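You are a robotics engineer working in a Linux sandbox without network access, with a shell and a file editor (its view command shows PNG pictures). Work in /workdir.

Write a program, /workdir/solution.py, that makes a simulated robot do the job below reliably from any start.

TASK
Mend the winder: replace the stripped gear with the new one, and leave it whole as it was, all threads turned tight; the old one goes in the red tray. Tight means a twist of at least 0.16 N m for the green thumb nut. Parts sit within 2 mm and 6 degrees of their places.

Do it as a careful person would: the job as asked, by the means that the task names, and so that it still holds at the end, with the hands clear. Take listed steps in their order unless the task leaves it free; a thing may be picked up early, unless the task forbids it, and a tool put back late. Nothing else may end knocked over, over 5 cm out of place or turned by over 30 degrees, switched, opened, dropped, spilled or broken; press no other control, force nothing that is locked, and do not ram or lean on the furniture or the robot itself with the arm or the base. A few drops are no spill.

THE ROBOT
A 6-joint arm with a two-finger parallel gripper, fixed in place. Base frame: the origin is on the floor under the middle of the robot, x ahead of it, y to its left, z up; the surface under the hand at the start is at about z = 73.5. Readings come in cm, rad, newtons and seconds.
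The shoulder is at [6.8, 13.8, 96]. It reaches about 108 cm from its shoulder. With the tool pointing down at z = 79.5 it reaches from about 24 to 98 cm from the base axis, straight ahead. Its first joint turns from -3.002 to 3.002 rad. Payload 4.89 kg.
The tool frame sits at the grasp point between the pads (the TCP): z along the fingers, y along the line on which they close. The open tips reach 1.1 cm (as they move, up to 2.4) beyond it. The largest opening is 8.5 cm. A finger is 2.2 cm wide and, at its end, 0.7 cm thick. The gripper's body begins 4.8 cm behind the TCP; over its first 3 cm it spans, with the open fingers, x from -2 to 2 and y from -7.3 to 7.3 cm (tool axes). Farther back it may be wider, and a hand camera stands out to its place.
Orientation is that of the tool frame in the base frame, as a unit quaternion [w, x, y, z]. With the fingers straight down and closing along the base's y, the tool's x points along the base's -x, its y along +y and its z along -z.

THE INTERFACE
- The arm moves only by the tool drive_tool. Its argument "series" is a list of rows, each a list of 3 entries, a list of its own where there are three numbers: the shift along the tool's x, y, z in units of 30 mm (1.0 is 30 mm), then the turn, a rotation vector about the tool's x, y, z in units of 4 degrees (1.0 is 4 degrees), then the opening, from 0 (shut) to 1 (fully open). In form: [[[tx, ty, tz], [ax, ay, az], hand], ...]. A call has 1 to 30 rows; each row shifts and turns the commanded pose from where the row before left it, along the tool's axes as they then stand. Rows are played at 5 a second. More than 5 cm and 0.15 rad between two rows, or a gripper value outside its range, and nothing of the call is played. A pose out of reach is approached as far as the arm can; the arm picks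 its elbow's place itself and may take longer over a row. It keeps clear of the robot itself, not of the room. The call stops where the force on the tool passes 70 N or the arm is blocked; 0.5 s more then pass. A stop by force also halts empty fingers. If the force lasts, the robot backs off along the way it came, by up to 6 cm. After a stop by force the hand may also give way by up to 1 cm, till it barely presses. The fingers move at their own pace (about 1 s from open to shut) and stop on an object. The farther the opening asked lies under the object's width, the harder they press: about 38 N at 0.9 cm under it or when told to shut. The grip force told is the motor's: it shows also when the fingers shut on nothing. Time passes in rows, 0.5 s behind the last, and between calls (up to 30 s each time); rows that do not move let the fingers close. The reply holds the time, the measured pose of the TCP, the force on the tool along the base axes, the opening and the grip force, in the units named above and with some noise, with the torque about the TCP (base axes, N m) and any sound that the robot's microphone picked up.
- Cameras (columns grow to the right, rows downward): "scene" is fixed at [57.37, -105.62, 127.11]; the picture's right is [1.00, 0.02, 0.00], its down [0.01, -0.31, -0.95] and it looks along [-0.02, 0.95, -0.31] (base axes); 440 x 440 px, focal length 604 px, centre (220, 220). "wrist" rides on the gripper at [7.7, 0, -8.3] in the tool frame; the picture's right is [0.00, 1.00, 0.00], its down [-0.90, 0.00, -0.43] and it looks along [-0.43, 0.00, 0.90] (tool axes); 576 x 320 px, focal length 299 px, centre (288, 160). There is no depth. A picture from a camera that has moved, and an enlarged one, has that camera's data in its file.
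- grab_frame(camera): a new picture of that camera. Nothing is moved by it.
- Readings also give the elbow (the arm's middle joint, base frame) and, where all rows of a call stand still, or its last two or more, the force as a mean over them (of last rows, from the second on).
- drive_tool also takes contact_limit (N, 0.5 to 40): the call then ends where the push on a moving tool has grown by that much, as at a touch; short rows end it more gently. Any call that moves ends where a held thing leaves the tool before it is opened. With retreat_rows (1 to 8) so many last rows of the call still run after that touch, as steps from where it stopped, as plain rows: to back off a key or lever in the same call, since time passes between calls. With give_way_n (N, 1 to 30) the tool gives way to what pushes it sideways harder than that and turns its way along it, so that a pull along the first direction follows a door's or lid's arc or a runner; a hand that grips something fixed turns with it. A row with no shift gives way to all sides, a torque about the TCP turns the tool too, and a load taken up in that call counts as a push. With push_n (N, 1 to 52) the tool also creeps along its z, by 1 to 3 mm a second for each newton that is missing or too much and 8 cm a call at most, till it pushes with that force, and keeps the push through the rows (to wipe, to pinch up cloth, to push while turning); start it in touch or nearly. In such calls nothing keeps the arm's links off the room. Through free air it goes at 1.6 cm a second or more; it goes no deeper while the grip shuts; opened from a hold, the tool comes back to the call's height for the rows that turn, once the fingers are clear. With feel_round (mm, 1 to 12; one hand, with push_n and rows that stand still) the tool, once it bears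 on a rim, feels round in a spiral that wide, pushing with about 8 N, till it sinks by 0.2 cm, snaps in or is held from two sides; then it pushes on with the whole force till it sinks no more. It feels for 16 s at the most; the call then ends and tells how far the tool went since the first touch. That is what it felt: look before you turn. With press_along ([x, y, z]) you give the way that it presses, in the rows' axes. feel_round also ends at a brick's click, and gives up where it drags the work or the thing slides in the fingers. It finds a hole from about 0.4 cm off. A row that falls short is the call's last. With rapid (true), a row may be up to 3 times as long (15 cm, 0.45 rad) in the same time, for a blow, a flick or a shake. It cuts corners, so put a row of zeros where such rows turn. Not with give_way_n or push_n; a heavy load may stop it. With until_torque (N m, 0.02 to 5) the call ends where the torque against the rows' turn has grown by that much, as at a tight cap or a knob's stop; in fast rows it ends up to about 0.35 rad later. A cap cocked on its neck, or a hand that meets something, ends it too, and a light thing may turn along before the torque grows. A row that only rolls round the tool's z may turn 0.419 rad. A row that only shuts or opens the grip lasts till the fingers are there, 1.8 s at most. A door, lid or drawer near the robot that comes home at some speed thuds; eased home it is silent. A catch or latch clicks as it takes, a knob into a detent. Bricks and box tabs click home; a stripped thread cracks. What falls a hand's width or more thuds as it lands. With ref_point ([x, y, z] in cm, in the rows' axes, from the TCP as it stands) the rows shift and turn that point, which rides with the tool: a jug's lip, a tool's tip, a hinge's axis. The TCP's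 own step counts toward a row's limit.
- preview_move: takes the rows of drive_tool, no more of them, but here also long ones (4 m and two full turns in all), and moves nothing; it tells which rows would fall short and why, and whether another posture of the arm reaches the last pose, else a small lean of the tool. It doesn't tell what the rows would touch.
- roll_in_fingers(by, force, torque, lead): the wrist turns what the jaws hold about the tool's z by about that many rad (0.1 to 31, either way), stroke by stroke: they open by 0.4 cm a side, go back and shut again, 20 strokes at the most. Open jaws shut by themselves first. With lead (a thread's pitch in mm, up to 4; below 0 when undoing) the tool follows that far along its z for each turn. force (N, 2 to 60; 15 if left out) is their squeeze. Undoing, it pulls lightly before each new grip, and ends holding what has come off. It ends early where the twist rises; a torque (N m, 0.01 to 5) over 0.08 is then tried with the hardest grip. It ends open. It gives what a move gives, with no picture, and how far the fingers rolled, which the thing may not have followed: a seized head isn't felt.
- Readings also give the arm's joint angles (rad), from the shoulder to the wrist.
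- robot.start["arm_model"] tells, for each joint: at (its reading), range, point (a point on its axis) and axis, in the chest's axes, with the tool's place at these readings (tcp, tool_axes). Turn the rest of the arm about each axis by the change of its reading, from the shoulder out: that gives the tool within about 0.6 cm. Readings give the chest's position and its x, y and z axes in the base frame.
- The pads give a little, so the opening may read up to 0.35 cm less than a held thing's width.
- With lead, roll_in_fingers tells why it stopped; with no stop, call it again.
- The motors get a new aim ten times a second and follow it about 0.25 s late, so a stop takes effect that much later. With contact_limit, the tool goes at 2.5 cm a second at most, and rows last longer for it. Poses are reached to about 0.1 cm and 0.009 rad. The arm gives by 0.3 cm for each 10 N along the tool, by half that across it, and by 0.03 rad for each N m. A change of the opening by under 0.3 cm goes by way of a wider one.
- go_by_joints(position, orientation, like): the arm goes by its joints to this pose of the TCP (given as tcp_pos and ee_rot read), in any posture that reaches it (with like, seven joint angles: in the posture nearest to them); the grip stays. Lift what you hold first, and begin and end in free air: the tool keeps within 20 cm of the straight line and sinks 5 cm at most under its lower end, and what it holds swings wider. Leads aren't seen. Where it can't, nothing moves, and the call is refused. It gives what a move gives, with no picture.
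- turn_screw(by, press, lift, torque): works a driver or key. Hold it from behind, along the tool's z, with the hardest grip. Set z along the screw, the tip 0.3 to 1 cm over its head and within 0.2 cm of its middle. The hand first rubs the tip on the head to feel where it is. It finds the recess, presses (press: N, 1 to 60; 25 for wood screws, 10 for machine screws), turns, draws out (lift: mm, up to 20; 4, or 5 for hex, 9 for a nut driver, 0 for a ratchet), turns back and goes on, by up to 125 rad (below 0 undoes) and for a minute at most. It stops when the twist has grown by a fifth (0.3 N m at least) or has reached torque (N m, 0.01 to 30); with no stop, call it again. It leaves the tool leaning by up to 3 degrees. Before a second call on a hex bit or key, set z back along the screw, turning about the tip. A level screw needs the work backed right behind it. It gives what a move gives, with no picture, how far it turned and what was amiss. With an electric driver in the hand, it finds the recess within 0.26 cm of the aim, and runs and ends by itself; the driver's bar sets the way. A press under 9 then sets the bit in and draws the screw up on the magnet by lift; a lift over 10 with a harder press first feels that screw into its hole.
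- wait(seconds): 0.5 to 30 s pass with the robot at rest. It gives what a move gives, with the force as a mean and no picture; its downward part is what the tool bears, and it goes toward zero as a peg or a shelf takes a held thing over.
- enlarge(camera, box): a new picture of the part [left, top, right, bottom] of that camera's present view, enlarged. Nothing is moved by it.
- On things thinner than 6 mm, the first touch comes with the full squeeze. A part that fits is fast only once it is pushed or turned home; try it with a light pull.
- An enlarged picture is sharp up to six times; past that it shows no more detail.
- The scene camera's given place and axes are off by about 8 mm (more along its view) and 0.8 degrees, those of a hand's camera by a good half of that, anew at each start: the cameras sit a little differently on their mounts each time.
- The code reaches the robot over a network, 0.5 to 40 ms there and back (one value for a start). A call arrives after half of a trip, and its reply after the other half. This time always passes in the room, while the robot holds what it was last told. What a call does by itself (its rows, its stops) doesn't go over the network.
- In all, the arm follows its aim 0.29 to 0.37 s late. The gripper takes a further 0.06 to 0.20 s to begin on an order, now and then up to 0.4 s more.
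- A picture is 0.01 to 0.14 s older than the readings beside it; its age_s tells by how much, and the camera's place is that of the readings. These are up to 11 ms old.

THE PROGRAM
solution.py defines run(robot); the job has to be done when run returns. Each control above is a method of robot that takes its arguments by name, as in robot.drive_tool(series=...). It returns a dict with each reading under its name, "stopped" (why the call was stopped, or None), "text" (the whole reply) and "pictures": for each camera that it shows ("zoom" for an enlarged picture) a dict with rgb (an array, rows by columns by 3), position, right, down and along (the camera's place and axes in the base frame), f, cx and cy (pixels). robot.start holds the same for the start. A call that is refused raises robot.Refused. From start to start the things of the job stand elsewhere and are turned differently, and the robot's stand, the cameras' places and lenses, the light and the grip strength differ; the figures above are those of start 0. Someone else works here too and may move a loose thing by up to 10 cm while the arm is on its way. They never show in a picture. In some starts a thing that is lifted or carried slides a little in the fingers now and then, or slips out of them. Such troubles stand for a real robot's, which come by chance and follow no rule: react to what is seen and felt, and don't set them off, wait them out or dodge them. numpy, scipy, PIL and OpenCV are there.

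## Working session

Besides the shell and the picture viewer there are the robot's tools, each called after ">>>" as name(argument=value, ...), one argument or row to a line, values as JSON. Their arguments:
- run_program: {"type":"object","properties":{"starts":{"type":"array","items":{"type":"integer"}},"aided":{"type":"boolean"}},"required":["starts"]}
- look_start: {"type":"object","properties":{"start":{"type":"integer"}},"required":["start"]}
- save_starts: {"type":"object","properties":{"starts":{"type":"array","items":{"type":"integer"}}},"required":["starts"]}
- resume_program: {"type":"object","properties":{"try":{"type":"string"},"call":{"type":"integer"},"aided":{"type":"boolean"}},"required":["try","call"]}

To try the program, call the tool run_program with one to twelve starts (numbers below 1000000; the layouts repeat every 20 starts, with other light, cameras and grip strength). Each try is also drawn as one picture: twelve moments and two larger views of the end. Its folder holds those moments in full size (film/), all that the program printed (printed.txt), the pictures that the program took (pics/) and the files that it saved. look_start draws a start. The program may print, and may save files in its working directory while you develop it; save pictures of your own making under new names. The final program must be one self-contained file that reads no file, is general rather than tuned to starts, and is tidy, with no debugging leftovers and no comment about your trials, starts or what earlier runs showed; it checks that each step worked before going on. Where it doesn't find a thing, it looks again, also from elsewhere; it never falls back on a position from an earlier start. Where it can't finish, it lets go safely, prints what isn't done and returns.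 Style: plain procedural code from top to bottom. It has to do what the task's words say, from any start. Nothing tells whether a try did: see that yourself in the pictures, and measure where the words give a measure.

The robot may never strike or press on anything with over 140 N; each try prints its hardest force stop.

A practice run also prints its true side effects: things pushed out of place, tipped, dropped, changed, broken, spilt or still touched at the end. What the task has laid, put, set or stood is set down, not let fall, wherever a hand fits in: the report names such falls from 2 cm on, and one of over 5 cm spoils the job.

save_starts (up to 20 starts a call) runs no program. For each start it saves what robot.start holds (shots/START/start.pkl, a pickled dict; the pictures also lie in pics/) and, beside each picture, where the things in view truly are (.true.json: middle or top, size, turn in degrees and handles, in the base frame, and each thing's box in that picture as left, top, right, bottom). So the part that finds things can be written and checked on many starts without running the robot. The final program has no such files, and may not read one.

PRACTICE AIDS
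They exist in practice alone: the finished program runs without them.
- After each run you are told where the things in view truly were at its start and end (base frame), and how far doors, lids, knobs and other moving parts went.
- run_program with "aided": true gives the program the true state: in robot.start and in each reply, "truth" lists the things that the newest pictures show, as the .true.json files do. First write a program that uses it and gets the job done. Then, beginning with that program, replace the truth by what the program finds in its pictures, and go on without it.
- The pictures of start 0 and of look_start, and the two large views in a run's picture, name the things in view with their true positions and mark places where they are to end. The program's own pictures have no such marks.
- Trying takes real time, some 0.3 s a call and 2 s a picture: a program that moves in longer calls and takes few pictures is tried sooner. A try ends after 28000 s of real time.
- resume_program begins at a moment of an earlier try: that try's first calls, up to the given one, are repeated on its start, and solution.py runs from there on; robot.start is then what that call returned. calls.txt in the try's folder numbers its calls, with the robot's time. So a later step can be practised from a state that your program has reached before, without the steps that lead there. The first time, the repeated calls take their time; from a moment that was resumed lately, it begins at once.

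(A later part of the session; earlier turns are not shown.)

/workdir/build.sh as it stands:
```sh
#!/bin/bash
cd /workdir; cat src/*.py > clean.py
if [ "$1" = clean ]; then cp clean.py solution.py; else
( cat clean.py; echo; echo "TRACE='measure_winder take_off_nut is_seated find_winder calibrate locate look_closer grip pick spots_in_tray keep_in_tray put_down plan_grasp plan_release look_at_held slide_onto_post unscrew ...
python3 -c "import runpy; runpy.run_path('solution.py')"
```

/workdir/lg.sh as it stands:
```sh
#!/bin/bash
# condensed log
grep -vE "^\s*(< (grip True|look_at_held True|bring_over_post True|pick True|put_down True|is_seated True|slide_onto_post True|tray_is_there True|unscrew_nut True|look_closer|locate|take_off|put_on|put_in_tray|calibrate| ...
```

>>> run_program(
  starts=[24,25,26,27,28,29,30,31,32,33,34,35],
  aided=true,
)

```text
start 24: the program ran to its end; ended at 1028 s after 390 calls; force stops 0; side effects: none; picture: runs/018_start24/film.png
truly, at the start (base frame, cm): new gear middle [83.5, 1.4, 74.8], turned -48.0 degrees; string drum middle [56.4, 2.7, 80.5], turned -45.0 degrees; hand crank middle [56.1, 3.0, 83.6], turned -45.0 degrees; green thumb nut middle [56.4, 2.7, 83.5], turned -45.0 degrees; stripped gear middle [56.4, 2.7, 77.8], turned -45.0 degrees; red tray top [47.9, 25.3, 73.9], turned -45.0 degrees
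truly, at the end (base frame, cm): new gear middle [56.5, 2.7, 77.8], turned -46.0 degrees; string drum middle [56.5, 2.7, 80.5], turned -47.0 degrees; hand crank middle [56.2, 3.0, 83.6], turned -45.0 degrees; green thumb nut middle [56.4, 2.7, 83.5], turned -51.0 degrees; stripped gear middle [47.9, 25.3, 75.2], turned -45.0 degrees; red tray top [47.9, 25.3, 73.9], turned -45.0 degrees; red tray middle [47.9, 25.3, 74.9], turned -45.0 degrees; winder leaflet middle [72.6, 28.4, 86.8], turned -46.0 degrees
The winder is mended and the stripped gear lies in the red tray.
mount [0.19 0.01 0.62] [ 0.25 -0.16  0.24] post [56.44  2.69 73.48] real s 1355

start 25: the program ran to its end; ended at 966 s after 371 calls; force stops 0; side effects: none; picture: runs/018_start25/film.png
truly, at the start (base frame, cm): new gear middle [74.2, -27.6, 74.8], turned -92.0 degrees; string drum middle [63.5, -4.4, 80.5], turned -45.0 degrees; hand crank middle [63.2, -4.1, 83.6], turned -45.0 degrees; green thumb nut middle [63.5, -4.4, 83.5], turned -45.0 degrees; stripped gear middle [63.5, -4.4, 77.8], turned -45.0 degrees
truly, at the end (base frame, cm): new gear middle [63.5, -4.4, 77.8], turned -46.0 degrees; string drum middle [63.5, -4.4, 80.5], turned -45.0 degrees; hand crank middle [63.3, -4.0, 83.6], turned -46.0 degrees; green thumb nut middle [63.5, -4.4, 83.5], turned -26.0 degrees; stripped gear middle [55.2, 18.2, 75.2], turned -45.0 degrees; red tray top [55.0, 18.2, 73.9], turned -45.0 degrees; red tray middle [55.0, 18.2, 74.9], turned -45.0 degrees; winder leaflet middle [84.6, 2.8, 86.8], turned -35.0 degrees
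The winder is mended and the stripped gear lies in the red tray.
mount [-0.35  0.52  0.  ] [-0.29 -0.17 -0.08] post [63.5  -4.39 73.55] real s 1228

start 26: the program ran to its end; ended at 992 s after 374 calls; force stops 0; side effects: none; picture: runs/018_start26/film.png
truly, at the start (base frame, cm): new gear middle [65.8, -6.1, 74.8], turned -28.0 degrees; string drum middle [67.0, 6.2, 80.5], turned -45.0 degrees; hand crank middle [66.8, 6.5, 83.6], turned -45.0 degrees; green thumb nut middle [67.0, 6.2, 83.5], turned -45.0 degrees; stripped gear middle [67.0, 6.2, 77.8], turned -45.0 degrees; red tray top [58.5, 28.8, 73.9], turned -45.0 degrees
truly, at the end (base frame, cm): new gear middle [67.0, 6.2, 77.8], turned -45.0 degrees; string drum middle [67.0, 6.2, 80.5], turned -46.0 degrees; hand crank middle [66.7, 6.5, 83.6], turned -45.0 degrees; green thumb nut middle [67.0, 6.2, 83.5], turned -48.0 degrees; stripped gear middle [58.5, 28.6, 75.2], turned -45.0 degrees; red tray top [58.5, 28.8, 73.9], turned -45.0 degrees; red tray middle [58.5, 28.8, 74.9], turned -45.0 degrees; winder leaflet middle [89.2, 15.8, 86.8], turned -53.0 degrees
The winder is mended and the stripped gear lies in the red tray.
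mount [0.31 0.2  0.42] [ 0.39  0.21 -0.59] post [67.03  6.22 73.53] real s 1298

start 27: the program ran to its end; ended at 996 s after 388 calls; force stops 0; side effects: none; picture: runs/018_start27/film.png
truly, at the start (base frame, cm): new gear middle [78.5, -15.0, 74.8], turned -9.0 degrees; string drum middle [67.0, -0.8, 80.5], turned -45.0 degrees; hand crank middle [66.8, -0.6, 83.6], turned -45.0 degrees; green thumb nut middle [67.0, -0.8, 83.5], turned -45.0 degrees; stripped gear middle [67.0, -0.8, 77.8], turned -45.0 degrees; red tray top [58.5, 21.8, 73.9], turned -45.0 degrees; red tray middle [58.5, 21.8, 74.9], turned -45.0 degrees; winder leaflet middle [90.9, 18.5, 86.8], turned -42.0 degrees
truly, at the end (base frame, cm): new gear middle [67.0, -0.8, 77.8], turned -45.0 degrees; string drum middle [67.0, -0.8, 80.5], turned -45.0 degrees; hand crank middle [66.7, -0.5, 83.6], turned -46.0 degrees; green thumb nut middle [67.0, -0.8, 83.5], turned -52.0 degrees; stripped gear middle [58.4, 21.8, 75.2], turned -45.0 degrees; red tray top [58.5, 21.8, 73.9], turned -45.0 degrees; red tray middle [58.5, 21.8, 74.9], turned -45.0 degrees; winder leaflet middle [90.9, 18.5, 86.8], turned -42.0 degrees
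The winder is mended and the stripped gear lies in the red tray.
mount [0.26 0.13 0.11] [-0.02  0.06  0.15] post [67.   -0.85 73.49] real s 1366

start 28: the program ran to its end; ended at 1036 s after 416 calls; force stops 0; side effects: none; picture: runs/018_start28/film.png
truly, at the start (base frame, cm): new gear middle [99.4, -29.1, 74.8], turned 117.0 degrees; string drum middle [70.6, -4.4, 80.5], turned -45.0 degrees; hand crank middle [70.3, -4.1, 83.6], turned -45.0 degrees; green thumb nut middle [70.6, -4.4, 83.5], turned -45.0 degrees; stripped gear middle [70.6, -4.4, 77.8], turned -45.0 degrees; red tray top [62.1, 18.2, 73.9], turned -45.0 degrees; red tray middle [62.1, 18.2, 74.9], turned -45.0 degrees
truly, at the end (base frame, cm): new gear middle [70.6, -4.4, 77.8], turned 135.0 degrees; string drum middle [70.6, -4.4, 80.5], turned -45.0 degrees; hand crank middle [70.3, -4.1, 83.6], turned -45.0 degrees; green thumb nut middle [70.6, -4.4, 83.5], turned -25.0 degrees; stripped gear middle [62.1, 18.2, 75.2], turned -45.0 degrees; red tray top [62.1, 18.2, 73.9], turned -45.0 degrees; red tray middle [62.1, 18.2, 74.9], turned -45.0 degrees; winder leaflet middle [95.1, 12.7, 86.8], turned -50.0 degrees
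The winder is mended and the stripped gear lies in the red tray.
mount [-0.06  0.1   0.3 ] [ 0.48  0.19 -0.09] post [70.56 -4.39 73.52] real s 1309

start 29: the program ran to its end; ended at 1036 s after 386 calls; force stops 0; side effects: none; picture: runs/018_start29/film.png
truly, at the start (base frame, cm): new gear middle [61.9, -22.4, 74.8], turned -63.0 degrees; string drum middle [60.0, -0.8, 80.5], turned -45.0 degrees; hand crank middle [59.7, -0.6, 83.6], turned -45.0 degrees; green thumb nut middle [60.0, -0.8, 83.5], turned -45.0 degrees; stripped gear middle [60.0, -0.8, 77.8], turned -45.0 degrees; red tray top [51.5, 21.8, 73.9], turned -45.0 degrees
truly, at the end (base frame, cm): new gear middle [60.0, -0.9, 77.8], turned -46.0 degrees; string drum middle [60.0, -0.9, 80.5], turned -46.0 degrees; hand crank middle [59.7, -0.6, 83.6], turned -46.0 degrees; green thumb nut middle [60.0, -0.8, 83.5], turned -54.0 degrees; stripped gear middle [51.4, 21.7, 75.2], turned -45.0 degrees; red tray top [51.5, 21.8, 73.9], turned -45.0 degrees; red tray middle [51.5, 21.8, 74.9], turned -45.0 degrees; winder leaflet middle [80.0, 17.5, 86.8], turned -45.0 degrees
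The winder is mended and the stripped gear lies in the red tray.
mount [ 0.18 -0.56 -0.26] [0.25 0.09 0.27] post [59.99 -0.85 73.49] real s 1385

start 30: the program ran to its end; ended at 961 s after 363 calls; force stops 0; side effects: none; picture: runs/018_start30/film.png
truly, at the start (base frame, cm): new gear middle [93.8, 1.5, 74.8], turned -119.0 degrees; string drum middle [81.2, -0.8, 80.5], turned -45.0 degrees; hand crank middle [80.9, -0.6, 83.6], turned -45.0 degrees; green thumb nut middle [81.2, -0.8, 83.5], turned -45.0 degrees; stripped gear middle [81.2, -0.8, 77.8], turned -45.0 degrees; red tray top [72.7, 21.8, 73.9], turned -45.0 degrees; red tray middle [72.7, 21.8, 74.9], turned -45.0 degrees
truly, at the end (base frame, cm): new gear middle [81.2, -0.9, 77.8], turned -135.0 degrees; string drum middle [81.2, -0.9, 80.5], turned -45.0 degrees; hand crank middle [80.9, -0.5, 83.6], turned -45.0 degrees; green thumb nut middle [81.2, -0.8, 83.5], turned -66.0 degrees; stripped gear middle [72.7, 21.7, 75.2], turned -45.0 degrees; red tray top [72.7, 21.8, 73.9], turned -45.0 degrees; red tray middle [72.7, 21.8, 74.9], turned -45.0 degrees; winder leaflet middle [100.5, 20.0, 86.8], turned -44.0 degrees
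The winder is mended and the stripped gear lies in the red tray.
mount [ 0.11 -0.08 -0.68] [-0.17  0.17  0.25] post [81.2  -0.87 73.55] real s 1231

start 31: the program ran to its end; ended at 946 s after 366 calls; force stops 0; side effects: none; picture: runs/018_start31/film.png
truly, at the start (base frame, cm): new gear middle [86.4, -24.0, 74.8], turned -70.0 degrees; string drum middle [67.0, -7.9, 80.5], turned -45.0 degrees; hand crank middle [66.8, -7.6, 83.6], turned -45.0 degrees; green thumb nut middle [67.0, -7.9, 83.5], turned -45.0 degrees; stripped gear middle [67.0, -7.9, 77.8], turned -45.0 degrees; red tray top [58.5, 14.7, 73.9], turned -45.0 degrees; red tray middle [58.5, 14.7, 74.9], turned -45.0 degrees
truly, at the end (base frame, cm): new gear middle [67.0, -7.9, 77.8], turned -45.0 degrees; string drum middle [67.0, -8.0, 80.5], turned -45.0 degrees; hand crank middle [66.7, -7.7, 83.6], turned -45.0 degrees; green thumb nut middle [67.0, -7.9, 83.5], turned -38.0 degrees; stripped gear middle [58.7, 14.6, 75.2], turned -45.0 degrees; red tray top [58.5, 14.7, 73.9], turned -45.0 degrees; red tray middle [58.5, 14.7, 74.9], turned -45.0 degrees; winder leaflet middle [89.1, 10.2, 86.8], turned -43.0 degrees
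The winder is mended and the stripped gear lies in the red tray.
mount [-0.32 -0.27 -0.22] [-0.18 -0.33 -0.04] post [67.01 -7.91 73.53] real s 1177

start 32: the program ran to its end; ended at 994 s after 385 calls; force stops 0; side effects: none; picture: runs/018_start32/film.png
truly, at the start (base frame, cm): new gear middle [75.9, -16.1, 74.8], turned -82.0 degrees; string drum middle [67.0, -0.8, 80.5], turned -45.0 degrees; hand crank middle [66.8, -0.6, 83.6], turned -45.0 degrees; green thumb nut middle [67.0, -0.8, 83.5], turned -45.0 degrees; stripped gear middle [67.0, -0.8, 77.8], turned -45.0 degrees; red tray top [58.5, 21.8, 73.9], turned -45.0 degrees; red tray middle [58.5, 21.8, 74.9], turned -45.0 degrees
truly, at the end (base frame, cm): new gear middle [67.1, -0.8, 77.8], turned -46.0 degrees; string drum middle [67.0, -0.8, 80.5], turned -47.0 degrees; hand crank middle [66.7, -0.5, 83.6], turned -45.0 degrees; green thumb nut middle [67.0, -0.8, 83.5], turned -52.0 degrees; stripped gear middle [58.6, 21.7, 75.2], turned -60.0 degrees; red tray top [58.5, 21.8, 73.9], turned -45.0 degrees; red tray middle [58.5, 21.8, 74.9], turned -45.0 degrees; winder leaflet middle [92.0, 6.0, 86.8], turned -63.0 degrees
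The winder is mended and the stripped gear lies in the red tray.
mount [ 0.61  0.57 -0.89] [0.33 0.05 0.1 ] post [67.05 -0.83 73.5 ] real s 1318

start 33: the program ran to its end; ended at 1026 s after 383 calls; force stops 0; side effects: none; picture: runs/018_start33/film.png
truly, at the start (base frame, cm): new gear middle [64.1, -23.7, 74.8], turned 162.0 degrees; string drum middle [63.5, -4.4, 80.5], turned -45.0 degrees; hand crank middle [63.2, -4.1, 83.6], turned -45.0 degrees; green thumb nut middle [63.5, -4.4, 83.5], turned -45.0 degrees; stripped gear middle [63.5, -4.4, 77.8], turned -45.0 degrees; red tray top [55.0, 18.2, 73.9], turned -45.0 degrees; red tray middle [55.0, 18.2, 74.9], turned -45.0 degrees
truly, at the end (base frame, cm): new gear middle [63.5, -4.4, 77.8], turned 134.0 degrees; string drum middle [63.5, -4.4, 80.5], turned -46.0 degrees; hand crank middle [63.2, -4.2, 83.6], turned -46.0 degrees; green thumb nut middle [63.5, -4.4, 83.5], turned -24.0 degrees; stripped gear middle [55.0, 18.1, 75.2], turned -45.0 degrees; red tray top [55.0, 18.2, 73.9], turned -45.0 degrees; red tray middle [55.0, 18.2, 74.9], turned -45.0 degrees; winder leaflet middle [85.3, 0.0, 86.8], turned -55.0 degrees
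The winder is mended and the stripped gear lies in the red tray.
mount [-0.01  0.51 -0.18] [-0.1  -0.05 -0.08] post [63.5  -4.39 73.51] real s 1347

start 34: the program ran to its end; ended at 1011 s after 416 calls; force stops 0; side effects: none; picture: runs/018_start34/film.png
truly, at the start (base frame, cm): new gear middle [77.1, -2.4, 74.8], turned 93.0 degrees; string drum middle [63.5, 9.8, 80.5], turned -45.0 degrees; hand crank middle [63.2, 10.0, 83.6], turned -45.0 degrees; green thumb nut middle [63.5, 9.8, 83.5], turned -45.0 degrees; stripped gear middle [63.5, 9.8, 77.8], turned -45.0 degrees; red tray top [55.0, 32.4, 73.9], turned -45.0 degrees; red tray middle [55.0, 32.4, 74.9], turned -45.0 degrees
truly, at the end (base frame, cm): new gear middle [63.5, 9.7, 77.8], turned 44.0 degrees; string drum middle [63.5, 9.8, 80.5], turned -46.0 degrees; hand crank middle [63.3, 10.1, 83.6], turned -46.0 degrees; green thumb nut middle [63.5, 9.8, 83.5], turned -61.0 degrees; stripped gear middle [54.9, 32.3, 75.2], turned -45.0 degrees; red tray top [55.0, 32.4, 73.9], turned -45.0 degrees; red tray middle [55.0, 32.4, 74.9], turned -45.0 degrees; winder leaflet middle [87.7, 25.6, 86.8], turned -49.0 degrees
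The winder is mended and the stripped gear lies in the red tray.
mount [0.36 0.07 0.09] [ 0.19 -0.04  0.11] post [63.48  9.77 73.52] real s 1317

start 35: the program ran to its end; ended at 1031 s after 415 calls; force stops 0; side effects: none; picture: runs/018_start35/film.png
truly, at the start (base frame, cm): new gear middle [85.2, -19.2, 74.8], turned -61.0 degrees; string drum middle [70.6, 2.7, 80.5], turned -45.0 degrees; hand crank middle [70.3, 3.0, 83.6], turned -45.0 degrees; green thumb nut middle [70.6, 2.7, 83.5], turned -45.0 degrees; stripped gear middle [70.6, 2.7, 77.8], turned -45.0 degrees; red tray top [62.1, 25.3, 73.9], turned -45.0 degrees; red tray middle [62.1, 25.3, 74.9], turned -45.0 degrees; winder leaflet middle [86.9, 25.8, 86.8], turned -48.0 degrees
truly, at the end (base frame, cm): new gear middle [70.6, 2.7, 77.8], turned -45.0 degrees; string drum middle [70.6, 2.7, 80.5], turned -46.0 degrees; hand crank middle [70.3, 3.0, 83.6], turned -45.0 degrees; green thumb nut middle [70.6, 2.7, 83.5], turned -52.0 degrees; stripped gear middle [62.0, 25.3, 75.2], turned -45.0 degrees; red tray top [62.1, 25.3, 73.9], turned -45.0 degrees; red tray middle [62.1, 25.3, 74.9], turned -45.0 degrees; winder leaflet middle [86.9, 25.8, 86.8], turned -48.0 degrees
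The winder is mended and the stripped gear lies in the red tray.
mount [-0.5   0.09 -0.34] [-0.16  0.01  0.59] post [70.61  2.69 73.53] real s 1348
```

```bash
cd /workdir; cp clean.py clean_v3.py; for s in 24 25 26 27 28 29 30 31 32 33 34 35; do echo "== $s"; grep -E '!!|False|None|Trouble' runs/018_start$s/log.txt | cut -c1-170 | sed -E 's/  +/ /g'; done
```

```text
== 24
< measure_winder None
 !!#49 green thumb nut MOVED [56.4 2.7 83.5] -> [56.4 2.7 83.8] yaw -45->-115 tilt 0 0
 !!#50 green thumb nut MOVED [56.4 2.7 83.8] -> [56.4 2.7 84. ] yaw -115->-115 tilt 0 0
 !!#51 green thumb nut MOVED [56.4 2.7 84. ] -> [56.4 2.7 84.3] yaw -115->-115 tilt 0 0
< take_off None
< take_off None
< take_off None
 < locate None
< put_in_tray None
 < locate None
 !!#171 new gear MOVED [83.5 1.4 74.8] -> [78. 0.5 74.8] yaw -48->-43 tilt 0 0
 < grip False
 < pick False
 < look_closer None
 < locate None
< put_on None
 < locate None
< put_on None
 < locate None
< put_on None
 < locate None
 !!#357 green thumb nut MOVED [56.4 2.7 83.9] -> [56.4 2.7 83.6] yaw -61->119 tilt 0 0
 !!#358 green thumb nut MOVED [56.4 2.7 83.6] -> [56.4 2.7 83.5] yaw 119->-51 tilt 0 0
< put_on None
 < locate None
 < locate None
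< keep_in_tray None
== 25
< measure_winder None
 !!#47 green thumb nut MOVED [63.5 -4.4 83.5] -> [63.5 -4.4 83.8] yaw -45->-103 tilt 0 0
 !!#48 green thumb nut MOVED [63.5 -4.4 83.8] -> [63.5 -4.4 84. ] yaw -103->-102 tilt 0 0
 !!#49 green thumb nut MOVED [63.5 -4.4 84. ] -> [63.5 -4.4 84.3] yaw -102->-101 tilt 0 0
< take_off None
< take_off None
< take_off None
 < locate None
< put_in_tray None
 < locate None
< put_on None
 < locate None
< put_on None
 < locate None
< put_on None
 < locate None
 !!#338 green thumb nut MOVED [63.5 -4.4 83.9] -> [63.5 -4.4 83.6] yaw -35->145 tilt 0 0
 !!#339 green thumb nut MOVED [63.5 -4.4 83.6] -> [63.5 -4.4 83.5] yaw 145->-26 tilt 0 0
< put_on None
 < locate None
 < locate None
< keep_in_tray None
== 26
< measure_winder None
 !!#50 green thumb nut MOVED [67. 6.2 83.5] -> [67. 6.2 83.8] yaw -45->-115 tilt 0 0
 !!#51 green thumb nut MOVED [67. 6.2 83.8] -> [67. 6.2 84. ] yaw -115->-105 tilt 0 0
 !!#52 green thumb nut MOVED [67. 6.2 84. ] -> [67. 6.2 84.3] yaw -105->-106 tilt 0 0
< take_off None
 !!#86 hand crank in hand [ 0.43 -0. 0.95] -> [0.53 0.02 1. ] yaw 0->-6 tilt 0 1
< take_off None
< take_off None
 < locate None
< put_in_tray None
 < locate None
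< put_on None
 < locate None
 !!#235 string drum in hand [-0.09 -0.03 0.57] -> [-0.16 -0.02 0.61] yaw -75->-77 tilt 0 3
 !!#237 string drum in hand [-0.16 -0.02 0.61] -> [-0.19 -0.01 0.63] yaw -77->-76 tilt 3 1
< put_on None
 < locate None
< put_on None
 < locate None
 !!#341 green thumb nut MOVED [67. 6.2 83.9] -> [67. 6.2 83.6] yaw -50->130 tilt 0 0
 !!#342 green thumb nut MOVED [67. 6.2 83.6] -> [67. 6.2 83.5] yaw 130->-48 tilt 0 0
< put_on None
 < locate None
 < locate None
< keep_in_tray None
== 27
< measure_winder None
 !!#47 green thumb nut MOVED [67. -0.8 83.5] -> [67. -0.8 83.8] yaw -45->-115 tilt 0 0
 !!#48 green thumb nut MOVED [67. -0.8 83.8] -> [67. -0.8 84. ] yaw -115->-116 tilt 0 0
 !!#49 green thumb nut MOVED [67. -0.8 84. ] -> [67. -0.8 84.3] yaw -116->-116 tilt 0 0
< take_off None
< take_off None
< take_off None
 < locate None
< put_in_tray None
 < locate None
 !!#171 new gear MOVED [ 78.5 -15. 74.8] -> [ 75. -24. 74.8] yaw -9->-8 tilt 0 0
 < grip False
 < pick False
 < look_closer None
 < locate None
< put_on None
 < locate None
< put_on None
 < locate None
< put_on None
 < locate None
 !!#355 green thumb nut MOVED [67. -0.8 83.9] -> [67. -0.8 83.6] yaw -63->117 tilt 0 0
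 !!#356 green thumb nut MOVED [67. -0.8 83.6] -> [67. -0.8 83.5] yaw 117->-52 tilt 0 0
< put_on None
 < locate None
 < locate None
< keep_in_tray None
== 28
< measure_winder None
 !!#50 green thumb nut MOVED [70.6 -4.4 83.5] -> [70.6 -4.4 83.8] yaw -45->-104 tilt 0 0
 !!#51 green thumb nut MOVED [70.6 -4.4 83.8] -> [70.6 -4.4 84. ] yaw -104->-104 tilt 0 0
 !!#52 green thumb nut MOVED [70.6 -4.4 84. ] -> [70.6 -4.4 84.3] yaw -104->-104 tilt 0 0
< take_off None
< take_off None
< take_off None
 < locate None
< put_in_tray None
 < locate None
 < locate None
< put_on None
 < locate None
< put_on None
 < locate None
< put_on None
 < locate None
 !!#383 green thumb nut MOVED [70.6 -4.4 83.9] -> [70.6 -4.4 83.6] yaw -35->145 tilt 0 0
 !!#384 green thumb nut MOVED [70.6 -4.4 83.6] -> [70.6 -4.4 83.5] yaw 145->-25 tilt 0 0
< put_on None
 < locate None
 < locate None
< keep_in_tray None
== 29
< measure_winder None
 !!#47 green thumb nut MOVED [60. -0.8 83.5] -> [60. -0.8 83.8] yaw -45->-114 tilt 0 0
 !!#48 green thumb nut MOVED [60. -0.8 83.8] -> [60. -0.8 84. ] yaw -114->-125 tilt 0 0
 !!#49 green thumb nut MOVED [60. -0.8 84. ] -> [60. -0.8 84.3] yaw -125->-115 tilt 0 0
< take_off None
< take_off None
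< take_off None
 < locate None
< put_in_tray None
 < locate None
< put_on None
 < locate None
 !!#212 string drum MOVED [48.8 6.9 75.5] -> [43.2 12.1 75.5] yaw -45->-51 tilt 0 0
 < grip False
 < pick False
 < look_closer None
 < locate None
< put_on None
 < locate None
< put_on None
 < locate None
 !!#353 green thumb nut MOVED [60. -0.8 83.9] -> [60. -0.8 83.6] yaw -63->118 tilt 0 0
 !!#354 green thumb nut MOVED [60. -0.8 83.6] -> [60. -0.8 83.5] yaw 118->-54 tilt 0 0
< put_on None
 < locate None
 < locate None
< keep_in_tray None
== 30
< measure_winder None
 !!#51 green thumb nut MOVED [81.2 -0.8 83.5] -> [81.2 -0.8 83.8] yaw -45->-114 tilt 0 0
 !!#52 green thumb nut MOVED [81.2 -0.8 83.8] -> [81.2 -0.8 84. ] yaw -114->-115 tilt 0 0
 !!#53 green thumb nut MOVED [81.2 -0.8 84. ] -> [81.2 -0.8 84.3] yaw -115->-116 tilt 0 0
< take_off None
< take_off None
< take_off None
 < locate None
< put_in_tray None
 < locate None
< put_on None
 < locate None
< put_on None
 < locate None
< put_on None
 < locate None
 !!#330 green thumb nut MOVED [81.2 -0.8 83.9] -> [81.2 -0.8 83.6] yaw -67->113 tilt 0 0
 !!#331 green thumb nut MOVED [81.2 -0.8 83.6] -> [81.2 -0.8 83.5] yaw 113->-66 tilt 0 0
< put_on None
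 < locate None
 < locate None
< keep_in_tray None
== 31
< measure_winder None
 !!#47 green thumb nut MOVED [67. -7.9 83.5] -> [67. -7.9 83.8] yaw -45->-103 tilt 0 0
 !!#48 green thumb nut MOVED [67. -7.9 83.8] -> [67. -7.9 84. ] yaw -103->-103 tilt 0 0
 !!#49 green thumb nut MOVED [67. -7.9 84. ] -> [67. -7.9 84.3] yaw -103->-103 tilt 0 0
< take_off None
< take_off None
< take_off None
 < locate None
< put_in_tray None
 < locate None
< put_on None
 < locate None
< put_on None
 < locate None
< put_on None
 < locate None
 !!#333 green thumb nut MOVED [67. -7.9 83.9] -> [67. -7.9 83.6] yaw -49->132 tilt 0 0
 !!#334 green thumb nut MOVED [67. -7.9 83.6] -> [67. -7.9 83.5] yaw 132->-38 tilt 0 0
< put_on None
 < locate None
 < locate None
< keep_in_tray None
== 32
< measure_winder None
 !!#48 green thumb nut MOVED [67. -0.8 83.5] -> [67. -0.8 83.8] yaw -45->-115 tilt 0 0
 !!#49 green thumb nut MOVED [67. -0.8 83.8] -> [67. -0.8 84. ] yaw -115->-115 tilt 0 0
 !!#50 green thumb nut MOVED [67. -0.8 84. ] -> [67. -0.8 84.3] yaw -115->-116 tilt 0 0
< take_off None
< take_off None
< take_off None
 < locate None
< put_in_tray None
 < locate None
 !!#170 new gear MOVED [ 75.9 -16.1 74.8] -> [ 72.4 -21.5 74.8] yaw -82->-81 tilt 0 0
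 < grip False
 < pick False
 < look_closer None
 < locate None
< put_on None
 < locate None
< put_on None
 < locate None
< put_on None
 < locate None
 !!#352 green thumb nut MOVED [67. -0.8 83.9] -> [67. -0.8 83.6] yaw -62->118 tilt 0 0
 !!#353 green thumb nut MOVED [67. -0.8 83.6] -> [67. -0.8 83.5] yaw 118->-52 tilt 0 0
< put_on None
 < locate None
 < locate None
< keep_in_tray None
== 33
< measure_winder None
 !!#47 green thumb nut MOVED [63.5 -4.4 83.5] -> [63.5 -4.4 83.8] yaw -45->-104 tilt 0 0
 !!#48 green thumb nut MOVED [63.5 -4.4 83.8] -> [63.5 -4.4 84. ] yaw -104->-103 tilt 0 0
 !!#49 green thumb nut MOVED [63.5 -4.4 84. ] -> [63.5 -4.4 84.3] yaw -103->-104 tilt 0 0
 !!#54 green thumb nut in hand [0.02 0.07 2.38] -> [-0.04 0.02 2.37] yaw -58->-35 tilt 2 1
< take_off None
< take_off None
< take_off None
 < locate None
< put_in_tray None
 < locate None
 !!#170 new gear MOVED [ 64.1 -23.7 74.8] -> [ 70.8 -30. 74.8] yaw 162->161 tilt 0 0
 < grip False
 < pick False
 < look_closer None
 < locate None
< put_on None
 < locate None
< put_on None
 < locate None
< put_on None
 < locate None
 !!#350 green thumb nut MOVED [63.5 -4.4 83.9] -> [63.5 -4.4 83.6] yaw -34->147 tilt 0 0
 !!#351 green thumb nut MOVED [63.5 -4.4 83.6] -> [63.5 -4.4 83.5] yaw 147->-24 tilt 0 0
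< put_on None
 < locate None
 < locate None
< keep_in_tray None
== 34
< measure_winder None
 !!#50 green thumb nut MOVED [63.5 9.8 83.5] -> [63.5 9.8 83.8] yaw -45->75 tilt 0 0
 !!#51 green thumb nut MOVED [63.5 9.8 83.8] -> [63.5 9.8 84.1] yaw 75->75 tilt 0 0
 !!#57 green thumb nut in hand [ 0.05 -0.01 2.13] -> [ 0.04 -0.05 1.86] yaw -75->-75 tilt 1 1
< take_off None
< take_off None
< take_off None
 < locate None
 !!#148 stripped gear MOVED [-0.02 0.05 2.14] -> [59.5 20.8 74.8] yaw -74->-50 tilt 0 0
 < put_down False
 < locate None
 < locate None
 !!#200 stripped gear in hand [-0.01 -0.01 2.17] -> [-0.05 0.02 1.97] yaw -75->-75 tilt 0 0
< put_in_tray None
 < locate None
< put_on None
 < locate None
 !!#283 string drum in hand [-0.02 0.01 0.49] -> [-0.04 0. 0.46] yaw -75->-75 tilt 2 0
< put_on None
 < locate None
< put_on None
 < locate None
 !!#383 green thumb nut MOVED [63.5 9.8 83.9] -> [63.5 9.8 83.6] yaw -47->132 tilt 0 0
 !!#384 green thumb nut MOVED [63.5 9.8 83.6] -> [63.5 9.8 83.5] yaw 132->-61 tilt 0 0
< put_on None
 < locate None
 < locate None
< keep_in_tray None
== 35
< measure_winder None
 !!#49 green thumb nut MOVED [70.6 2.7 83.5] -> [70.6 2.7 83.8] yaw -45->-114 tilt 0 0
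 !!#50 green thumb nut MOVED [70.6 2.7 83.8] -> [70.6 2.7 84. ] yaw -114->-114 tilt 0 0
 !!#51 green thumb nut MOVED [70.6 2.7 84. ] -> [70.6 2.7 84.3] yaw -114->-114 tilt 0 0
< take_off None
< take_off None
 !!#111 string drum MOVED [0.11 0.03 0.45] -> [56.2 11.8 75.5] yaw -75->-44 tilt 0 0
 < put_down False
 < locate None
< take_off None
 < look_closer None
 < locate None
< put_in_tray None
 < locate None
< put_on None
 < locate None
< put_on None
 < locate None
< put_on None
 < locate None
 !!#382 green thumb nut MOVED [70.6 2.7 83.9] -> [70.6 2.7 83.6] yaw -50->120 tilt 0 0
 !!#383 green thumb nut MOVED [70.6 2.7 83.6] -> [70.6 2.7 83.5] yaw 120->-52 tilt 0 0
< put_on None
 < locate None
 < locate None
< keep_in_tray None
```

View /workdir/runs/018_start28/film.png

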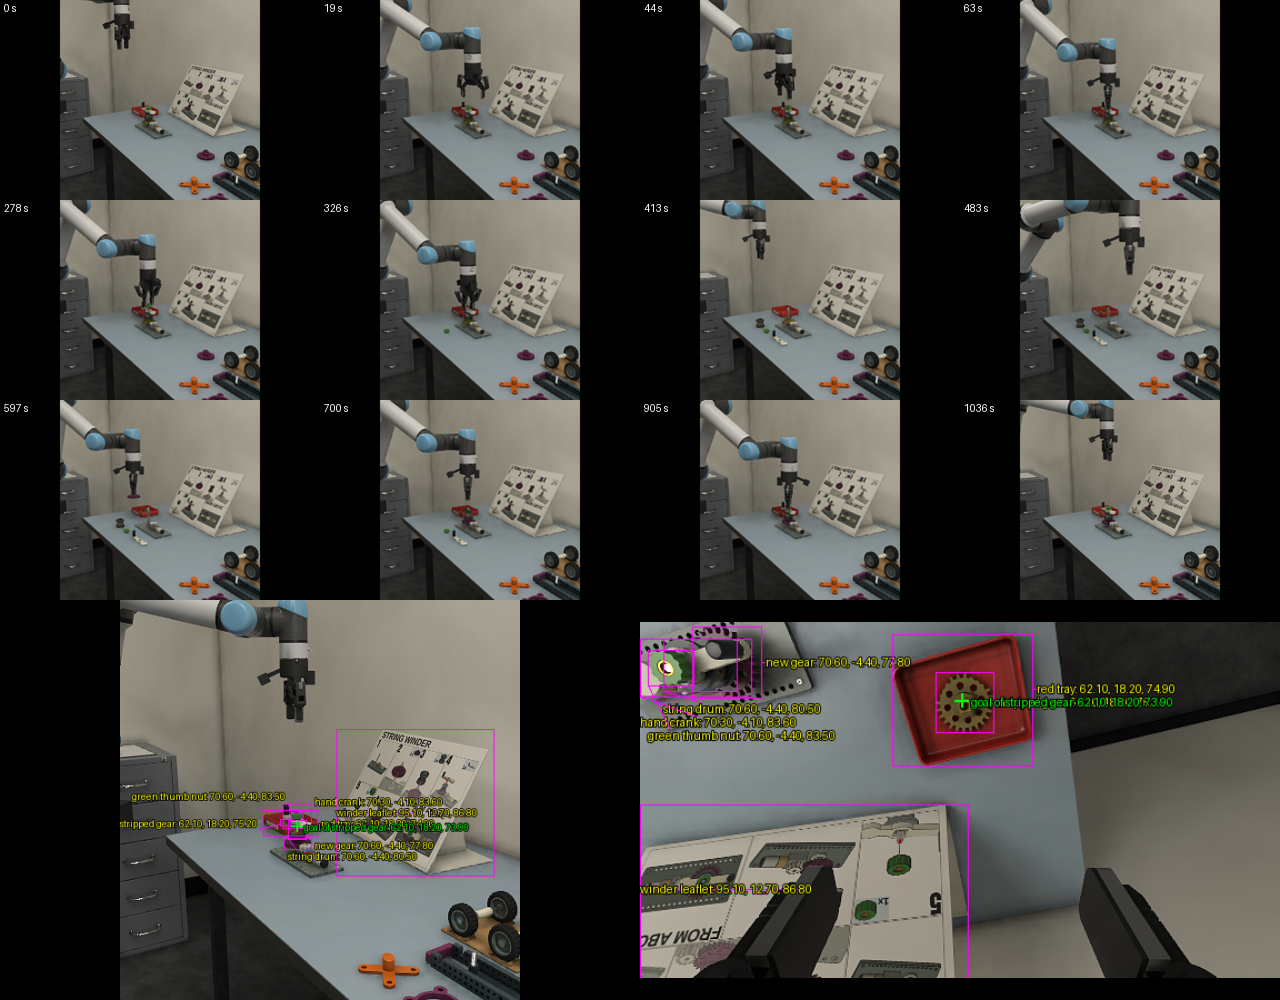

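```bash
cd /workdir; ./lg.sh runs/018_start28 | sed -n '/put_on (new gear/,/put_on (drum/p'; echo ======; ./lg.sh runs/018_start34 | sed -n '/put_in_tray/,/put_on (new/p'; echo =====;  ./lg.sh runs/018_start35 | sed -n '/take_off (drum/,/put_on (new/p'
```

```text
> put_on (new gear) t=466.7 call=151
 > locate (new gear) t=466.7 call=151
 fit028 upright new gear <[ 99.37 -29.1 73.34] y27.2 t0.4> score 0.79 2.2s TRUE [99.4, -29.1, 74.8] foot 73.5 y117.0 t0
 > pick (new gear) t=481.0 call=176
 < plan_grasp way <[ 98.87 -29.35 77.1 ] y-152.8 t150.0> lean 30 cost 0.91 w 2.46
 fit029 new gear <[ 99.31 -29.16 73.52] y27.2 t0.0> score 0.71 0.5s TRUE [99.4, -29.1, 74.8] foot 73.5 y117.0 t0
 > put_down (new gear ([60.34 3.77 73.52] [52.57 6.63 73.52] [ 85. -20.35 73.52] [46.9 2.41 73.52])) t=525.5 call=200
 < plan_release way <[59.79 3.63 77.11] y-164.9 t149.7> lean 30 cost 0.00 w 
 #204 {'cl': 4} [59.94, 3.69, 77.15] F [0.0, -0.7, 0.5] open 2.47 50.0 [TOUCH19]
 fit030 new gear <[60.52 3.84 73.52] y14.5 t0.3> score 0.78 1.4s TRUE [60.5, 3.8, 74.8] foot 73.5 y105.0 t0
 > locate (new gear) t=550.4 call=208
 fit031 upright new gear <[60.53 3.86 73.38] y14.6 t0.4> score 0.79 3.7s TRUE [60.5, 3.8, 74.8] foot 73.5 y105.0 t0
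 > pick (new gear) t=565.0 call=222
 < plan_grasp way <[60.53 3.86 76.93] y-165.4 t180.0> lean 0 cost 0.00 w 2.46
 fit032 new gear <[60.48 3.83 73.52] y14.6 t0.0> score 0.69 1.6s TRUE [60.5, 3.8, 74.8] foot 73.5 y105.0 t0
 fit033 new gear <[60.68 3.9 86.15] y14.7 t0.6> score 0.60 3.0s TRUE [60.7, 3.9, 87.5] foot 86.2 y105.0 t0
 > slide_onto_post (new gear) t=597.2 call=240
 fit034 new gear <[70.53 -4.48 86.23] y44.7 t0.5> score 0.65 2.1s TRUE [70.5, -4.5, 87.6] foot 86.2 y135.0 t1
 #248 {'cl': 5} [70.48, -4.34, 85.97] F [1.2, -2.7, 0.6] open 2.48 49.6 [TOUCH15]
 #249 {'push_n': 8, 'feel_round': 3} [70.58, -4.43, 79.91] F [1.21, -2.43, 3.83] open 2.48 50.2 ['went: [0.1, -0.04, 0.0]', 'stopped in row 10 SANK']
 fit035 new gear <[70.58 -4.42 76.5 ] y44.7 t0.3> score 0.54 1.4s TRUE [70.6, -4.4, 77.8] foot 76.5 y135.0 t0
 fit036 new gear <[70.59 -4.42 76.5 ] y-45.3 t0.1> score 0.70 1.3s TRUE [70.6, -4.4, 77.8] foot 76.5 y135.0 t0
> put_on (drum) t=634.8 call=258
======
> put_in_tray (stripped gear) t=395.2 call=119
 > locate (red tray) t=395.2 call=119
 fit024 upright red tray <[54.95 32.35 73.52] y-45.2 t0.0> score 0.88 4.4s TRUE [55.0, 32.4, 74.9] foot 73.5 y-45.0 t0
 > pick (stripped gear) t=409.2 call=133
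 < plan_grasp way <[63.48 9.77 79.93] y-150.7 t180.0> lean 0 cost 0.00 w 2.46
 fit025 stripped gear <[63.53 9.75 86.29] y-45.2 t0.2> score 0.59 1.1s TRUE [63.5, 9.8, 87.6] foot 86.3 y-45.0 t0
 > spots_in_tray (stripped gear) t=437.3 call=147
 !!#148 stripped gear MOVED [-0.02 0.05 2.14] -> [59.5 20.8 74.8] yaw -74->-50 tilt 0 0
 #148 {} [56.64, 27.82, 89.9] F [-1.1, 1.4, 0.0] open 1.17 0.0 ['heard: thud', 'stopped in row 12: the held thing left the tool; the commanded pose is now the measured on
 < spots_in_tray ()
 > put_down (stripped gear ([53.22 17.9 73.52] [45.8 21.07 73.52] [39.79 16.47 73.52] [ 74.81 -13.55 73.52])) t=441.2 call=148
 < put_down False
 > locate (stripped gear) t=445.3 call=151
 fit026 upright stripped gear <[59.42 20.86 73.39] y40.4 t0.4> score 0.76 4.6s TRUE [59.5, 20.8, 74.8] foot 73.5 y-50.0 t0
 fit027 upright stripped gear <[59.03 16.58 76.8 ] y-42.5 t1.0> score 0.08 2.1s TRUE [59.5, 20.8, 74.8] foot 73.5 y-50.0 t0
 > locate (red tray) t=459.2 call=165
 fit028 upright red tray <[54.95 32.33 73.52] y-45.0 t0.0> score 0.89 12.0s TRUE [55.0, 32.4, 74.9] foot 73.5 y-45.0 t0
 > pick (stripped gear) t=474.5 call=177
 < plan_grasp way <[59.42 20.86 76.93] y-154.6 t180.0> lean 0 cost 0.00 w 2.46
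 fit029 stripped gear <[59.43 20.79 73.52] y40.4 t0.0> score 0.71 1.4s TRUE [59.5, 20.8, 74.8] foot 73.5 y-50.0 t0
 fit030 stripped gear <[59.49 20.74 86.32] y40.4 t0.2> score 0.53 3.1s TRUE [59.5, 20.8, 87.6] foot 86.3 y-50.0 t0
 > spots_in_tray (stripped gear) t=507.3 call=194
 fit031 red tray <[54.9 32.34 73.52] y-45.5 t0.0> score 0.70 0.9s TRUE [55.0, 32.4, 74.9] foot 73.5 y-45.0 t0
 < spots_in_tray ([54.9 32.34 73.92])
 > put_down (stripped gear ([54.9 32.34 73.92] [45.8 21.07 73.52] [39.79 17.18 73.52] [51.81 17.19 73.52])) t=512.1 call=197
 < plan_release way <[54.87 32.34 77.39] y-150.3 t179.6> lean 0 cost 0.00 w 
 !!#200 stripped gear in hand [-0.01 -0.01 2.17] -> [-0.05 0.02 1.97] yaw -75->-75 tilt 0 0
 #201 {'cl': 4} [54.8, 32.29, 77.1] F [-0.1, 1.4, 0.6] open 2.38 39.5 [TOUCH20]
 fit032 stripped gear <[54.84 32.3 73.92] y44.7 t0.2> score 0.78 0.4s TRUE [54.9, 32.3, 75.2] foot 73.9 y-45.0 t0
> put_on (new gear) t=532.0 call=205
=====
> take_off (drum) t=352.8 call=89
 > pick (drum) t=359.4 call=94
 < plan_grasp way <[70.61 2.69 81.02] y-150.4 t180.0> lean 0 cost 0.00 w 4.2
 fit022 drum <[70.56 2.68 86.36] y-44.8 t0.4> score 0.54 1.2s TRUE [70.5, 2.7, 88.4] foot 86.4 y-45.0 t0
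 > put_down (drum ([59.57 10.71 73.53] [56.47 1.84 73.53] [52.88 8.17 73.53] [53.51 15.25 73.53])) t=384.3 call=109
 < plan_release way <[59.6 10.76 76.03] y-150.3 t179.2> lean 1 cost 0.00 w 
 !!#111 string drum MOVED [0.11 0.03 0.45] -> [56.2 11.8 75.5] yaw -75->-44 tilt 0 0
 #111 {} [59.54, 10.77, 88.8] F [-0.24, 0.19, -0.02] open 3.06 0.2 ['heard: thud', 'stopped in row 9: the held thing left the tool; the commanded pose is now the measured
 < put_down False
 > locate (drum) t=392.7 call=114
 fit023 upright drum <[56.25 11.74 73.49] y45.9 t0.3> score 0.71 1.7s TRUE [56.2, 11.8, 75.5] foot 73.5 y-44.0 t0
 > pick (drum) t=406.8 call=128
 < plan_grasp way <[56.25 11.74 76.02] y-149.1 t180.0> lean 0 cost 0.00 w 4.2
 fit024 drum <[56.27 11.76 73.53] y45.5 t0.0> score 0.63 0.5s TRUE [56.2, 11.8, 75.5] foot 73.5 y-44.0 t0
 fit025 drum <[56.29 11.73 86.22] y45.6 t0.5> score 0.54 1.7s TRUE [56.3, 11.7, 88.2] foot 86.2 y-44.0 t0
 > put_down (drum ([56.47 1.84 73.53] [49.73 4.25 73.53] [55.13 -5.24 73.53] [ 61.56 -12.25 73.53])) t=437.1 call=144
 < plan_release way <[56.42 1.84 76.06] y-150.1 t179.4> lean 1 cost 0.00 w 
 #148 {'cl': 4} [56.51, 1.75, 76.06] F [-1.1, -0.3, 0.9] open 4.17 42.3 [TOUCH18]
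 fit026 drum <[56.58 1.77 73.53] y44.8 t0.1> score 0.70 1.0s TRUE [56.5, 1.8, 75.5] foot 73.5 y-45.0 t0
> put_in_tray (stripped gear) t=459.0 call=152
 > locate (red tray) t=459.0 call=152
 fit027 upright red tray <[ 83.28 -28.26 73.53] y-26.7 t0.0> score 0.03 11.2s 
 fit028 upright red tray <[62.13 25.29 73.53] y-44.9 t0.0> score 0.90 10.1s TRUE [62.1, 25.3, 74.9] foot 73.5 y-45.0 t0
 > pick (stripped gear) t=489.3 call=180
 < plan_grasp way <[70.61 2.69 79.94] y-150.4 t180.0> lean 0 cost 0.00 w 2.46
 fit029 stripped gear <[70.68 2.6 86.1 ] y-45.1 t0.3> score 0.55 2.2s TRUE [70.7, 2.6, 87.4] foot 86.1 y-45.0 t0
 > spots_in_tray (stripped gear) t=516.7 call=193
 fit030 red tray <[62.06 25.26 73.53] y-45.1 t0.0> score 0.67 0.4s TRUE [62.1, 25.3, 74.9] foot 73.5 y-45.0 t0
 < spots_in_tray ([62.06 25.26 73.93])
 > put_down (stripped gear ([62.06 25.26 73.93] [60.28 10.72 73.53] [53.18 13.48 73.53] [47.21 9.53 73.53])) t=521.6 call=195
 < plan_release way <[62.03 25.25 77.4 ] y-150.2 t179.6> lean 0 cost 0.00 w 
 #199 {'cl': 4} [62.03, 25.35, 77.35] F [0.3, -0.3, 0.5] open 2.39 43.7 [TOUCH19]
 fit031 stripped gear <[62.06 25.33 73.93] y-45.2 t0.3> score 0.79 0.3s TRUE [62.0, 25.3, 75.2] foot 73.9 y-45.0 t0
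> put_on (new gear) t=541.8 call=203
```

```bash
cd /workdir && ./build.sh x/drop.py
```

```text
(no output)
```

>>> run_program(
  starts=[0,1,2,3],
  aided=true,
)

```text
start 0: the program ran to its end; ended at 1610 s after 632 calls; force stops 0; side effects: none; picture: runs/019_start0/film.png
truly, at the start (base frame, cm): new gear middle [73.4, -8.7, 74.8], turned -101.0 degrees; string drum middle [56.4, 2.7, 80.5], turned -45.0 degrees; hand crank middle [56.1, 3.0, 83.6], turned -45.0 degrees; green thumb nut middle [56.4, 2.7, 83.5], turned -45.0 degrees; stripped gear middle [56.4, 2.7, 77.8], turned -45.0 degrees; red tray top [47.9, 25.3, 73.9], turned -45.0 degrees; red tray middle [47.9, 25.3, 74.9], turned -45.0 degrees; winder leaflet middle [73.6, 26.3, 86.8], turned -49.0 degrees
truly, at the end (base frame, cm): new gear middle [56.4, 2.7, 77.8], turned -135.0 degrees; string drum middle [46.8, 10.9, 75.6], turned -147.0 degrees; hand crank middle [40.2, 3.2, 75.2], turned -45.0 degrees; green thumb nut middle [46.4, -6.7, 74.2], turned -40.0 degrees; stripped gear middle [47.8, 25.3, 75.2], turned -45.0 degrees; red tray top [47.9, 25.3, 73.9], turned -45.0 degrees; winder leaflet middle [73.6, 26.3, 86.8], turned -49.0 degrees; red tray middle [47.9, 25.3, 74.9], turned -45.0 degrees
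Stopped: the drum was not found. Not done: put on the drum; put on the crank; screw the thumb nut tight; check the red tray.
mount [ 0.12 -0.19 -0.62] [0.05 0.58 0.1 ] post [56.43  2.67 73.54] real s 3133

start 1: the program ran to its end; ended at 1156 s after 460 calls; force stops 0; side effects: none; picture: runs/019_start1/film.png
truly, at the start (base frame, cm): new gear middle [84.7, -22.8, 74.8], turned -139.0 degrees; string drum middle [70.6, -11.5, 80.5], turned -45.0 degrees; hand crank middle [70.3, -11.2, 83.6], turned -45.0 degrees; green thumb nut middle [70.6, -11.5, 83.5], turned -45.0 degrees; stripped gear middle [70.6, -11.5, 77.8], turned -45.0 degrees; red tray top [62.1, 11.2, 73.9], turned -45.0 degrees
truly, at the end (base frame, cm): new gear middle [70.5, -11.5, 77.8], turned -136.0 degrees; string drum middle [70.6, -11.5, 80.5], turned 44.0 degrees; hand crank middle [70.4, -11.2, 83.6], turned -46.0 degrees; green thumb nut middle [70.6, -11.5, 83.5], turned -7.0 degrees; stripped gear middle [62.2, 11.1, 75.2], turned -45.0 degrees; red tray top [62.1, 11.2, 73.9], turned -45.0 degrees; red tray middle [62.1, 11.2, 74.9], turned -45.0 degrees; winder leaflet middle [90.4, -2.5, 86.8], turned -46.0 degrees
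The winder is mended and the stripped gear lies in the red tray.
mount [ 0.18 -0.22 -0.56] [0.04 0.43 0.02] post [ 70.57 -11.47  73.55] real s 1526

start 2: the program ran to its end; ended at 1057 s after 424 calls; force stops 0; side effects: none; picture: runs/019_start2/film.png
truly, at the start (base frame, cm): new gear middle [100.6, -29.9, 74.8], turned 46.0 degrees; string drum middle [81.2, -0.8, 80.5], turned -45.0 degrees; hand crank middle [80.9, -0.6, 83.6], turned -45.0 degrees; green thumb nut middle [81.2, -0.8, 83.5], turned -45.0 degrees; stripped gear middle [81.2, -0.8, 77.8], turned -45.0 degrees; red tray top [72.7, 21.8, 73.9], turned -45.0 degrees; red tray middle [72.7, 21.8, 74.9], turned -45.0 degrees
truly, at the end (base frame, cm): new gear middle [100.6, -29.9, 74.8], turned 46.0 degrees; string drum middle [69.9, 7.2, 75.5], turned -45.0 degrees; hand crank middle [63.6, 2.6, 75.2], turned -45.0 degrees; green thumb nut middle [72.2, -12.0, 74.2], turned -43.0 degrees; stripped gear middle [72.6, 10.1, 75.0], turned 162.0 degrees; red tray top [72.7, 21.8, 73.9], turned -45.0 degrees; red tray middle [72.7, 21.8, 74.9], turned -45.0 degrees; winder leaflet middle [100.9, 22.3, 86.8], turned -48.0 degrees
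Stopped: the stripped gear could not be laid in the tray. Not done: lay the stripped gear in the red tray; put on the new gear; put on the drum; put on the crank; screw the thumb nut tight; check the red tray.
mount [-0.02  0.07  0.52] [-0.49 -0.45  0.06] post [81.17 -0.87 73.5 ] real s 1466

start 3: the program ran to its end; ended at 2554 s after 1101 calls; force stops 0; side effects: none; picture: runs/019_start3/film.png
truly, at the start (base frame, cm): new gear middle [85.4, -18.8, 74.8], turned 178.0 degrees; string drum middle [63.5, -4.4, 80.5], turned -45.0 degrees; hand crank middle [63.2, -4.1, 83.6], turned -45.0 degrees; green thumb nut middle [63.5, -4.4, 83.5], turned -45.0 degrees; stripped gear middle [63.5, -4.4, 77.8], turned -45.0 degrees; red tray top [55.0, 18.2, 73.9], turned -45.0 degrees; winder leaflet middle [81.8, 18.7, 86.8], turned -50.0 degrees; red tray middle [55.0, 18.2, 74.9], turned -45.0 degrees
truly, at the end (base frame, cm): new gear middle [63.5, -4.4, 77.8], turned -136.0 degrees; string drum middle [63.5, -4.4, 80.5], turned 135.0 degrees; hand crank middle [63.1, -4.1, 83.6], turned -45.0 degrees; green thumb nut middle [63.5, -4.4, 83.5], turned -3.0 degrees; stripped gear middle [55.2, 18.1, 75.2], turned 120.0 degrees; red tray top [55.0, 18.2, 73.9], turned -45.0 degrees; red tray middle [55.0, 18.2, 74.9], turned -45.0 degrees; winder leaflet middle [81.8, 18.7, 86.8], turned -50.0 degrees
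The winder is mended and the stripped gear lies in the red tray.
mount [-0.07  0.05  0.42] [ 0.19 -0.34 -0.66] post [63.49 -4.39 73.51] real s 4445
```

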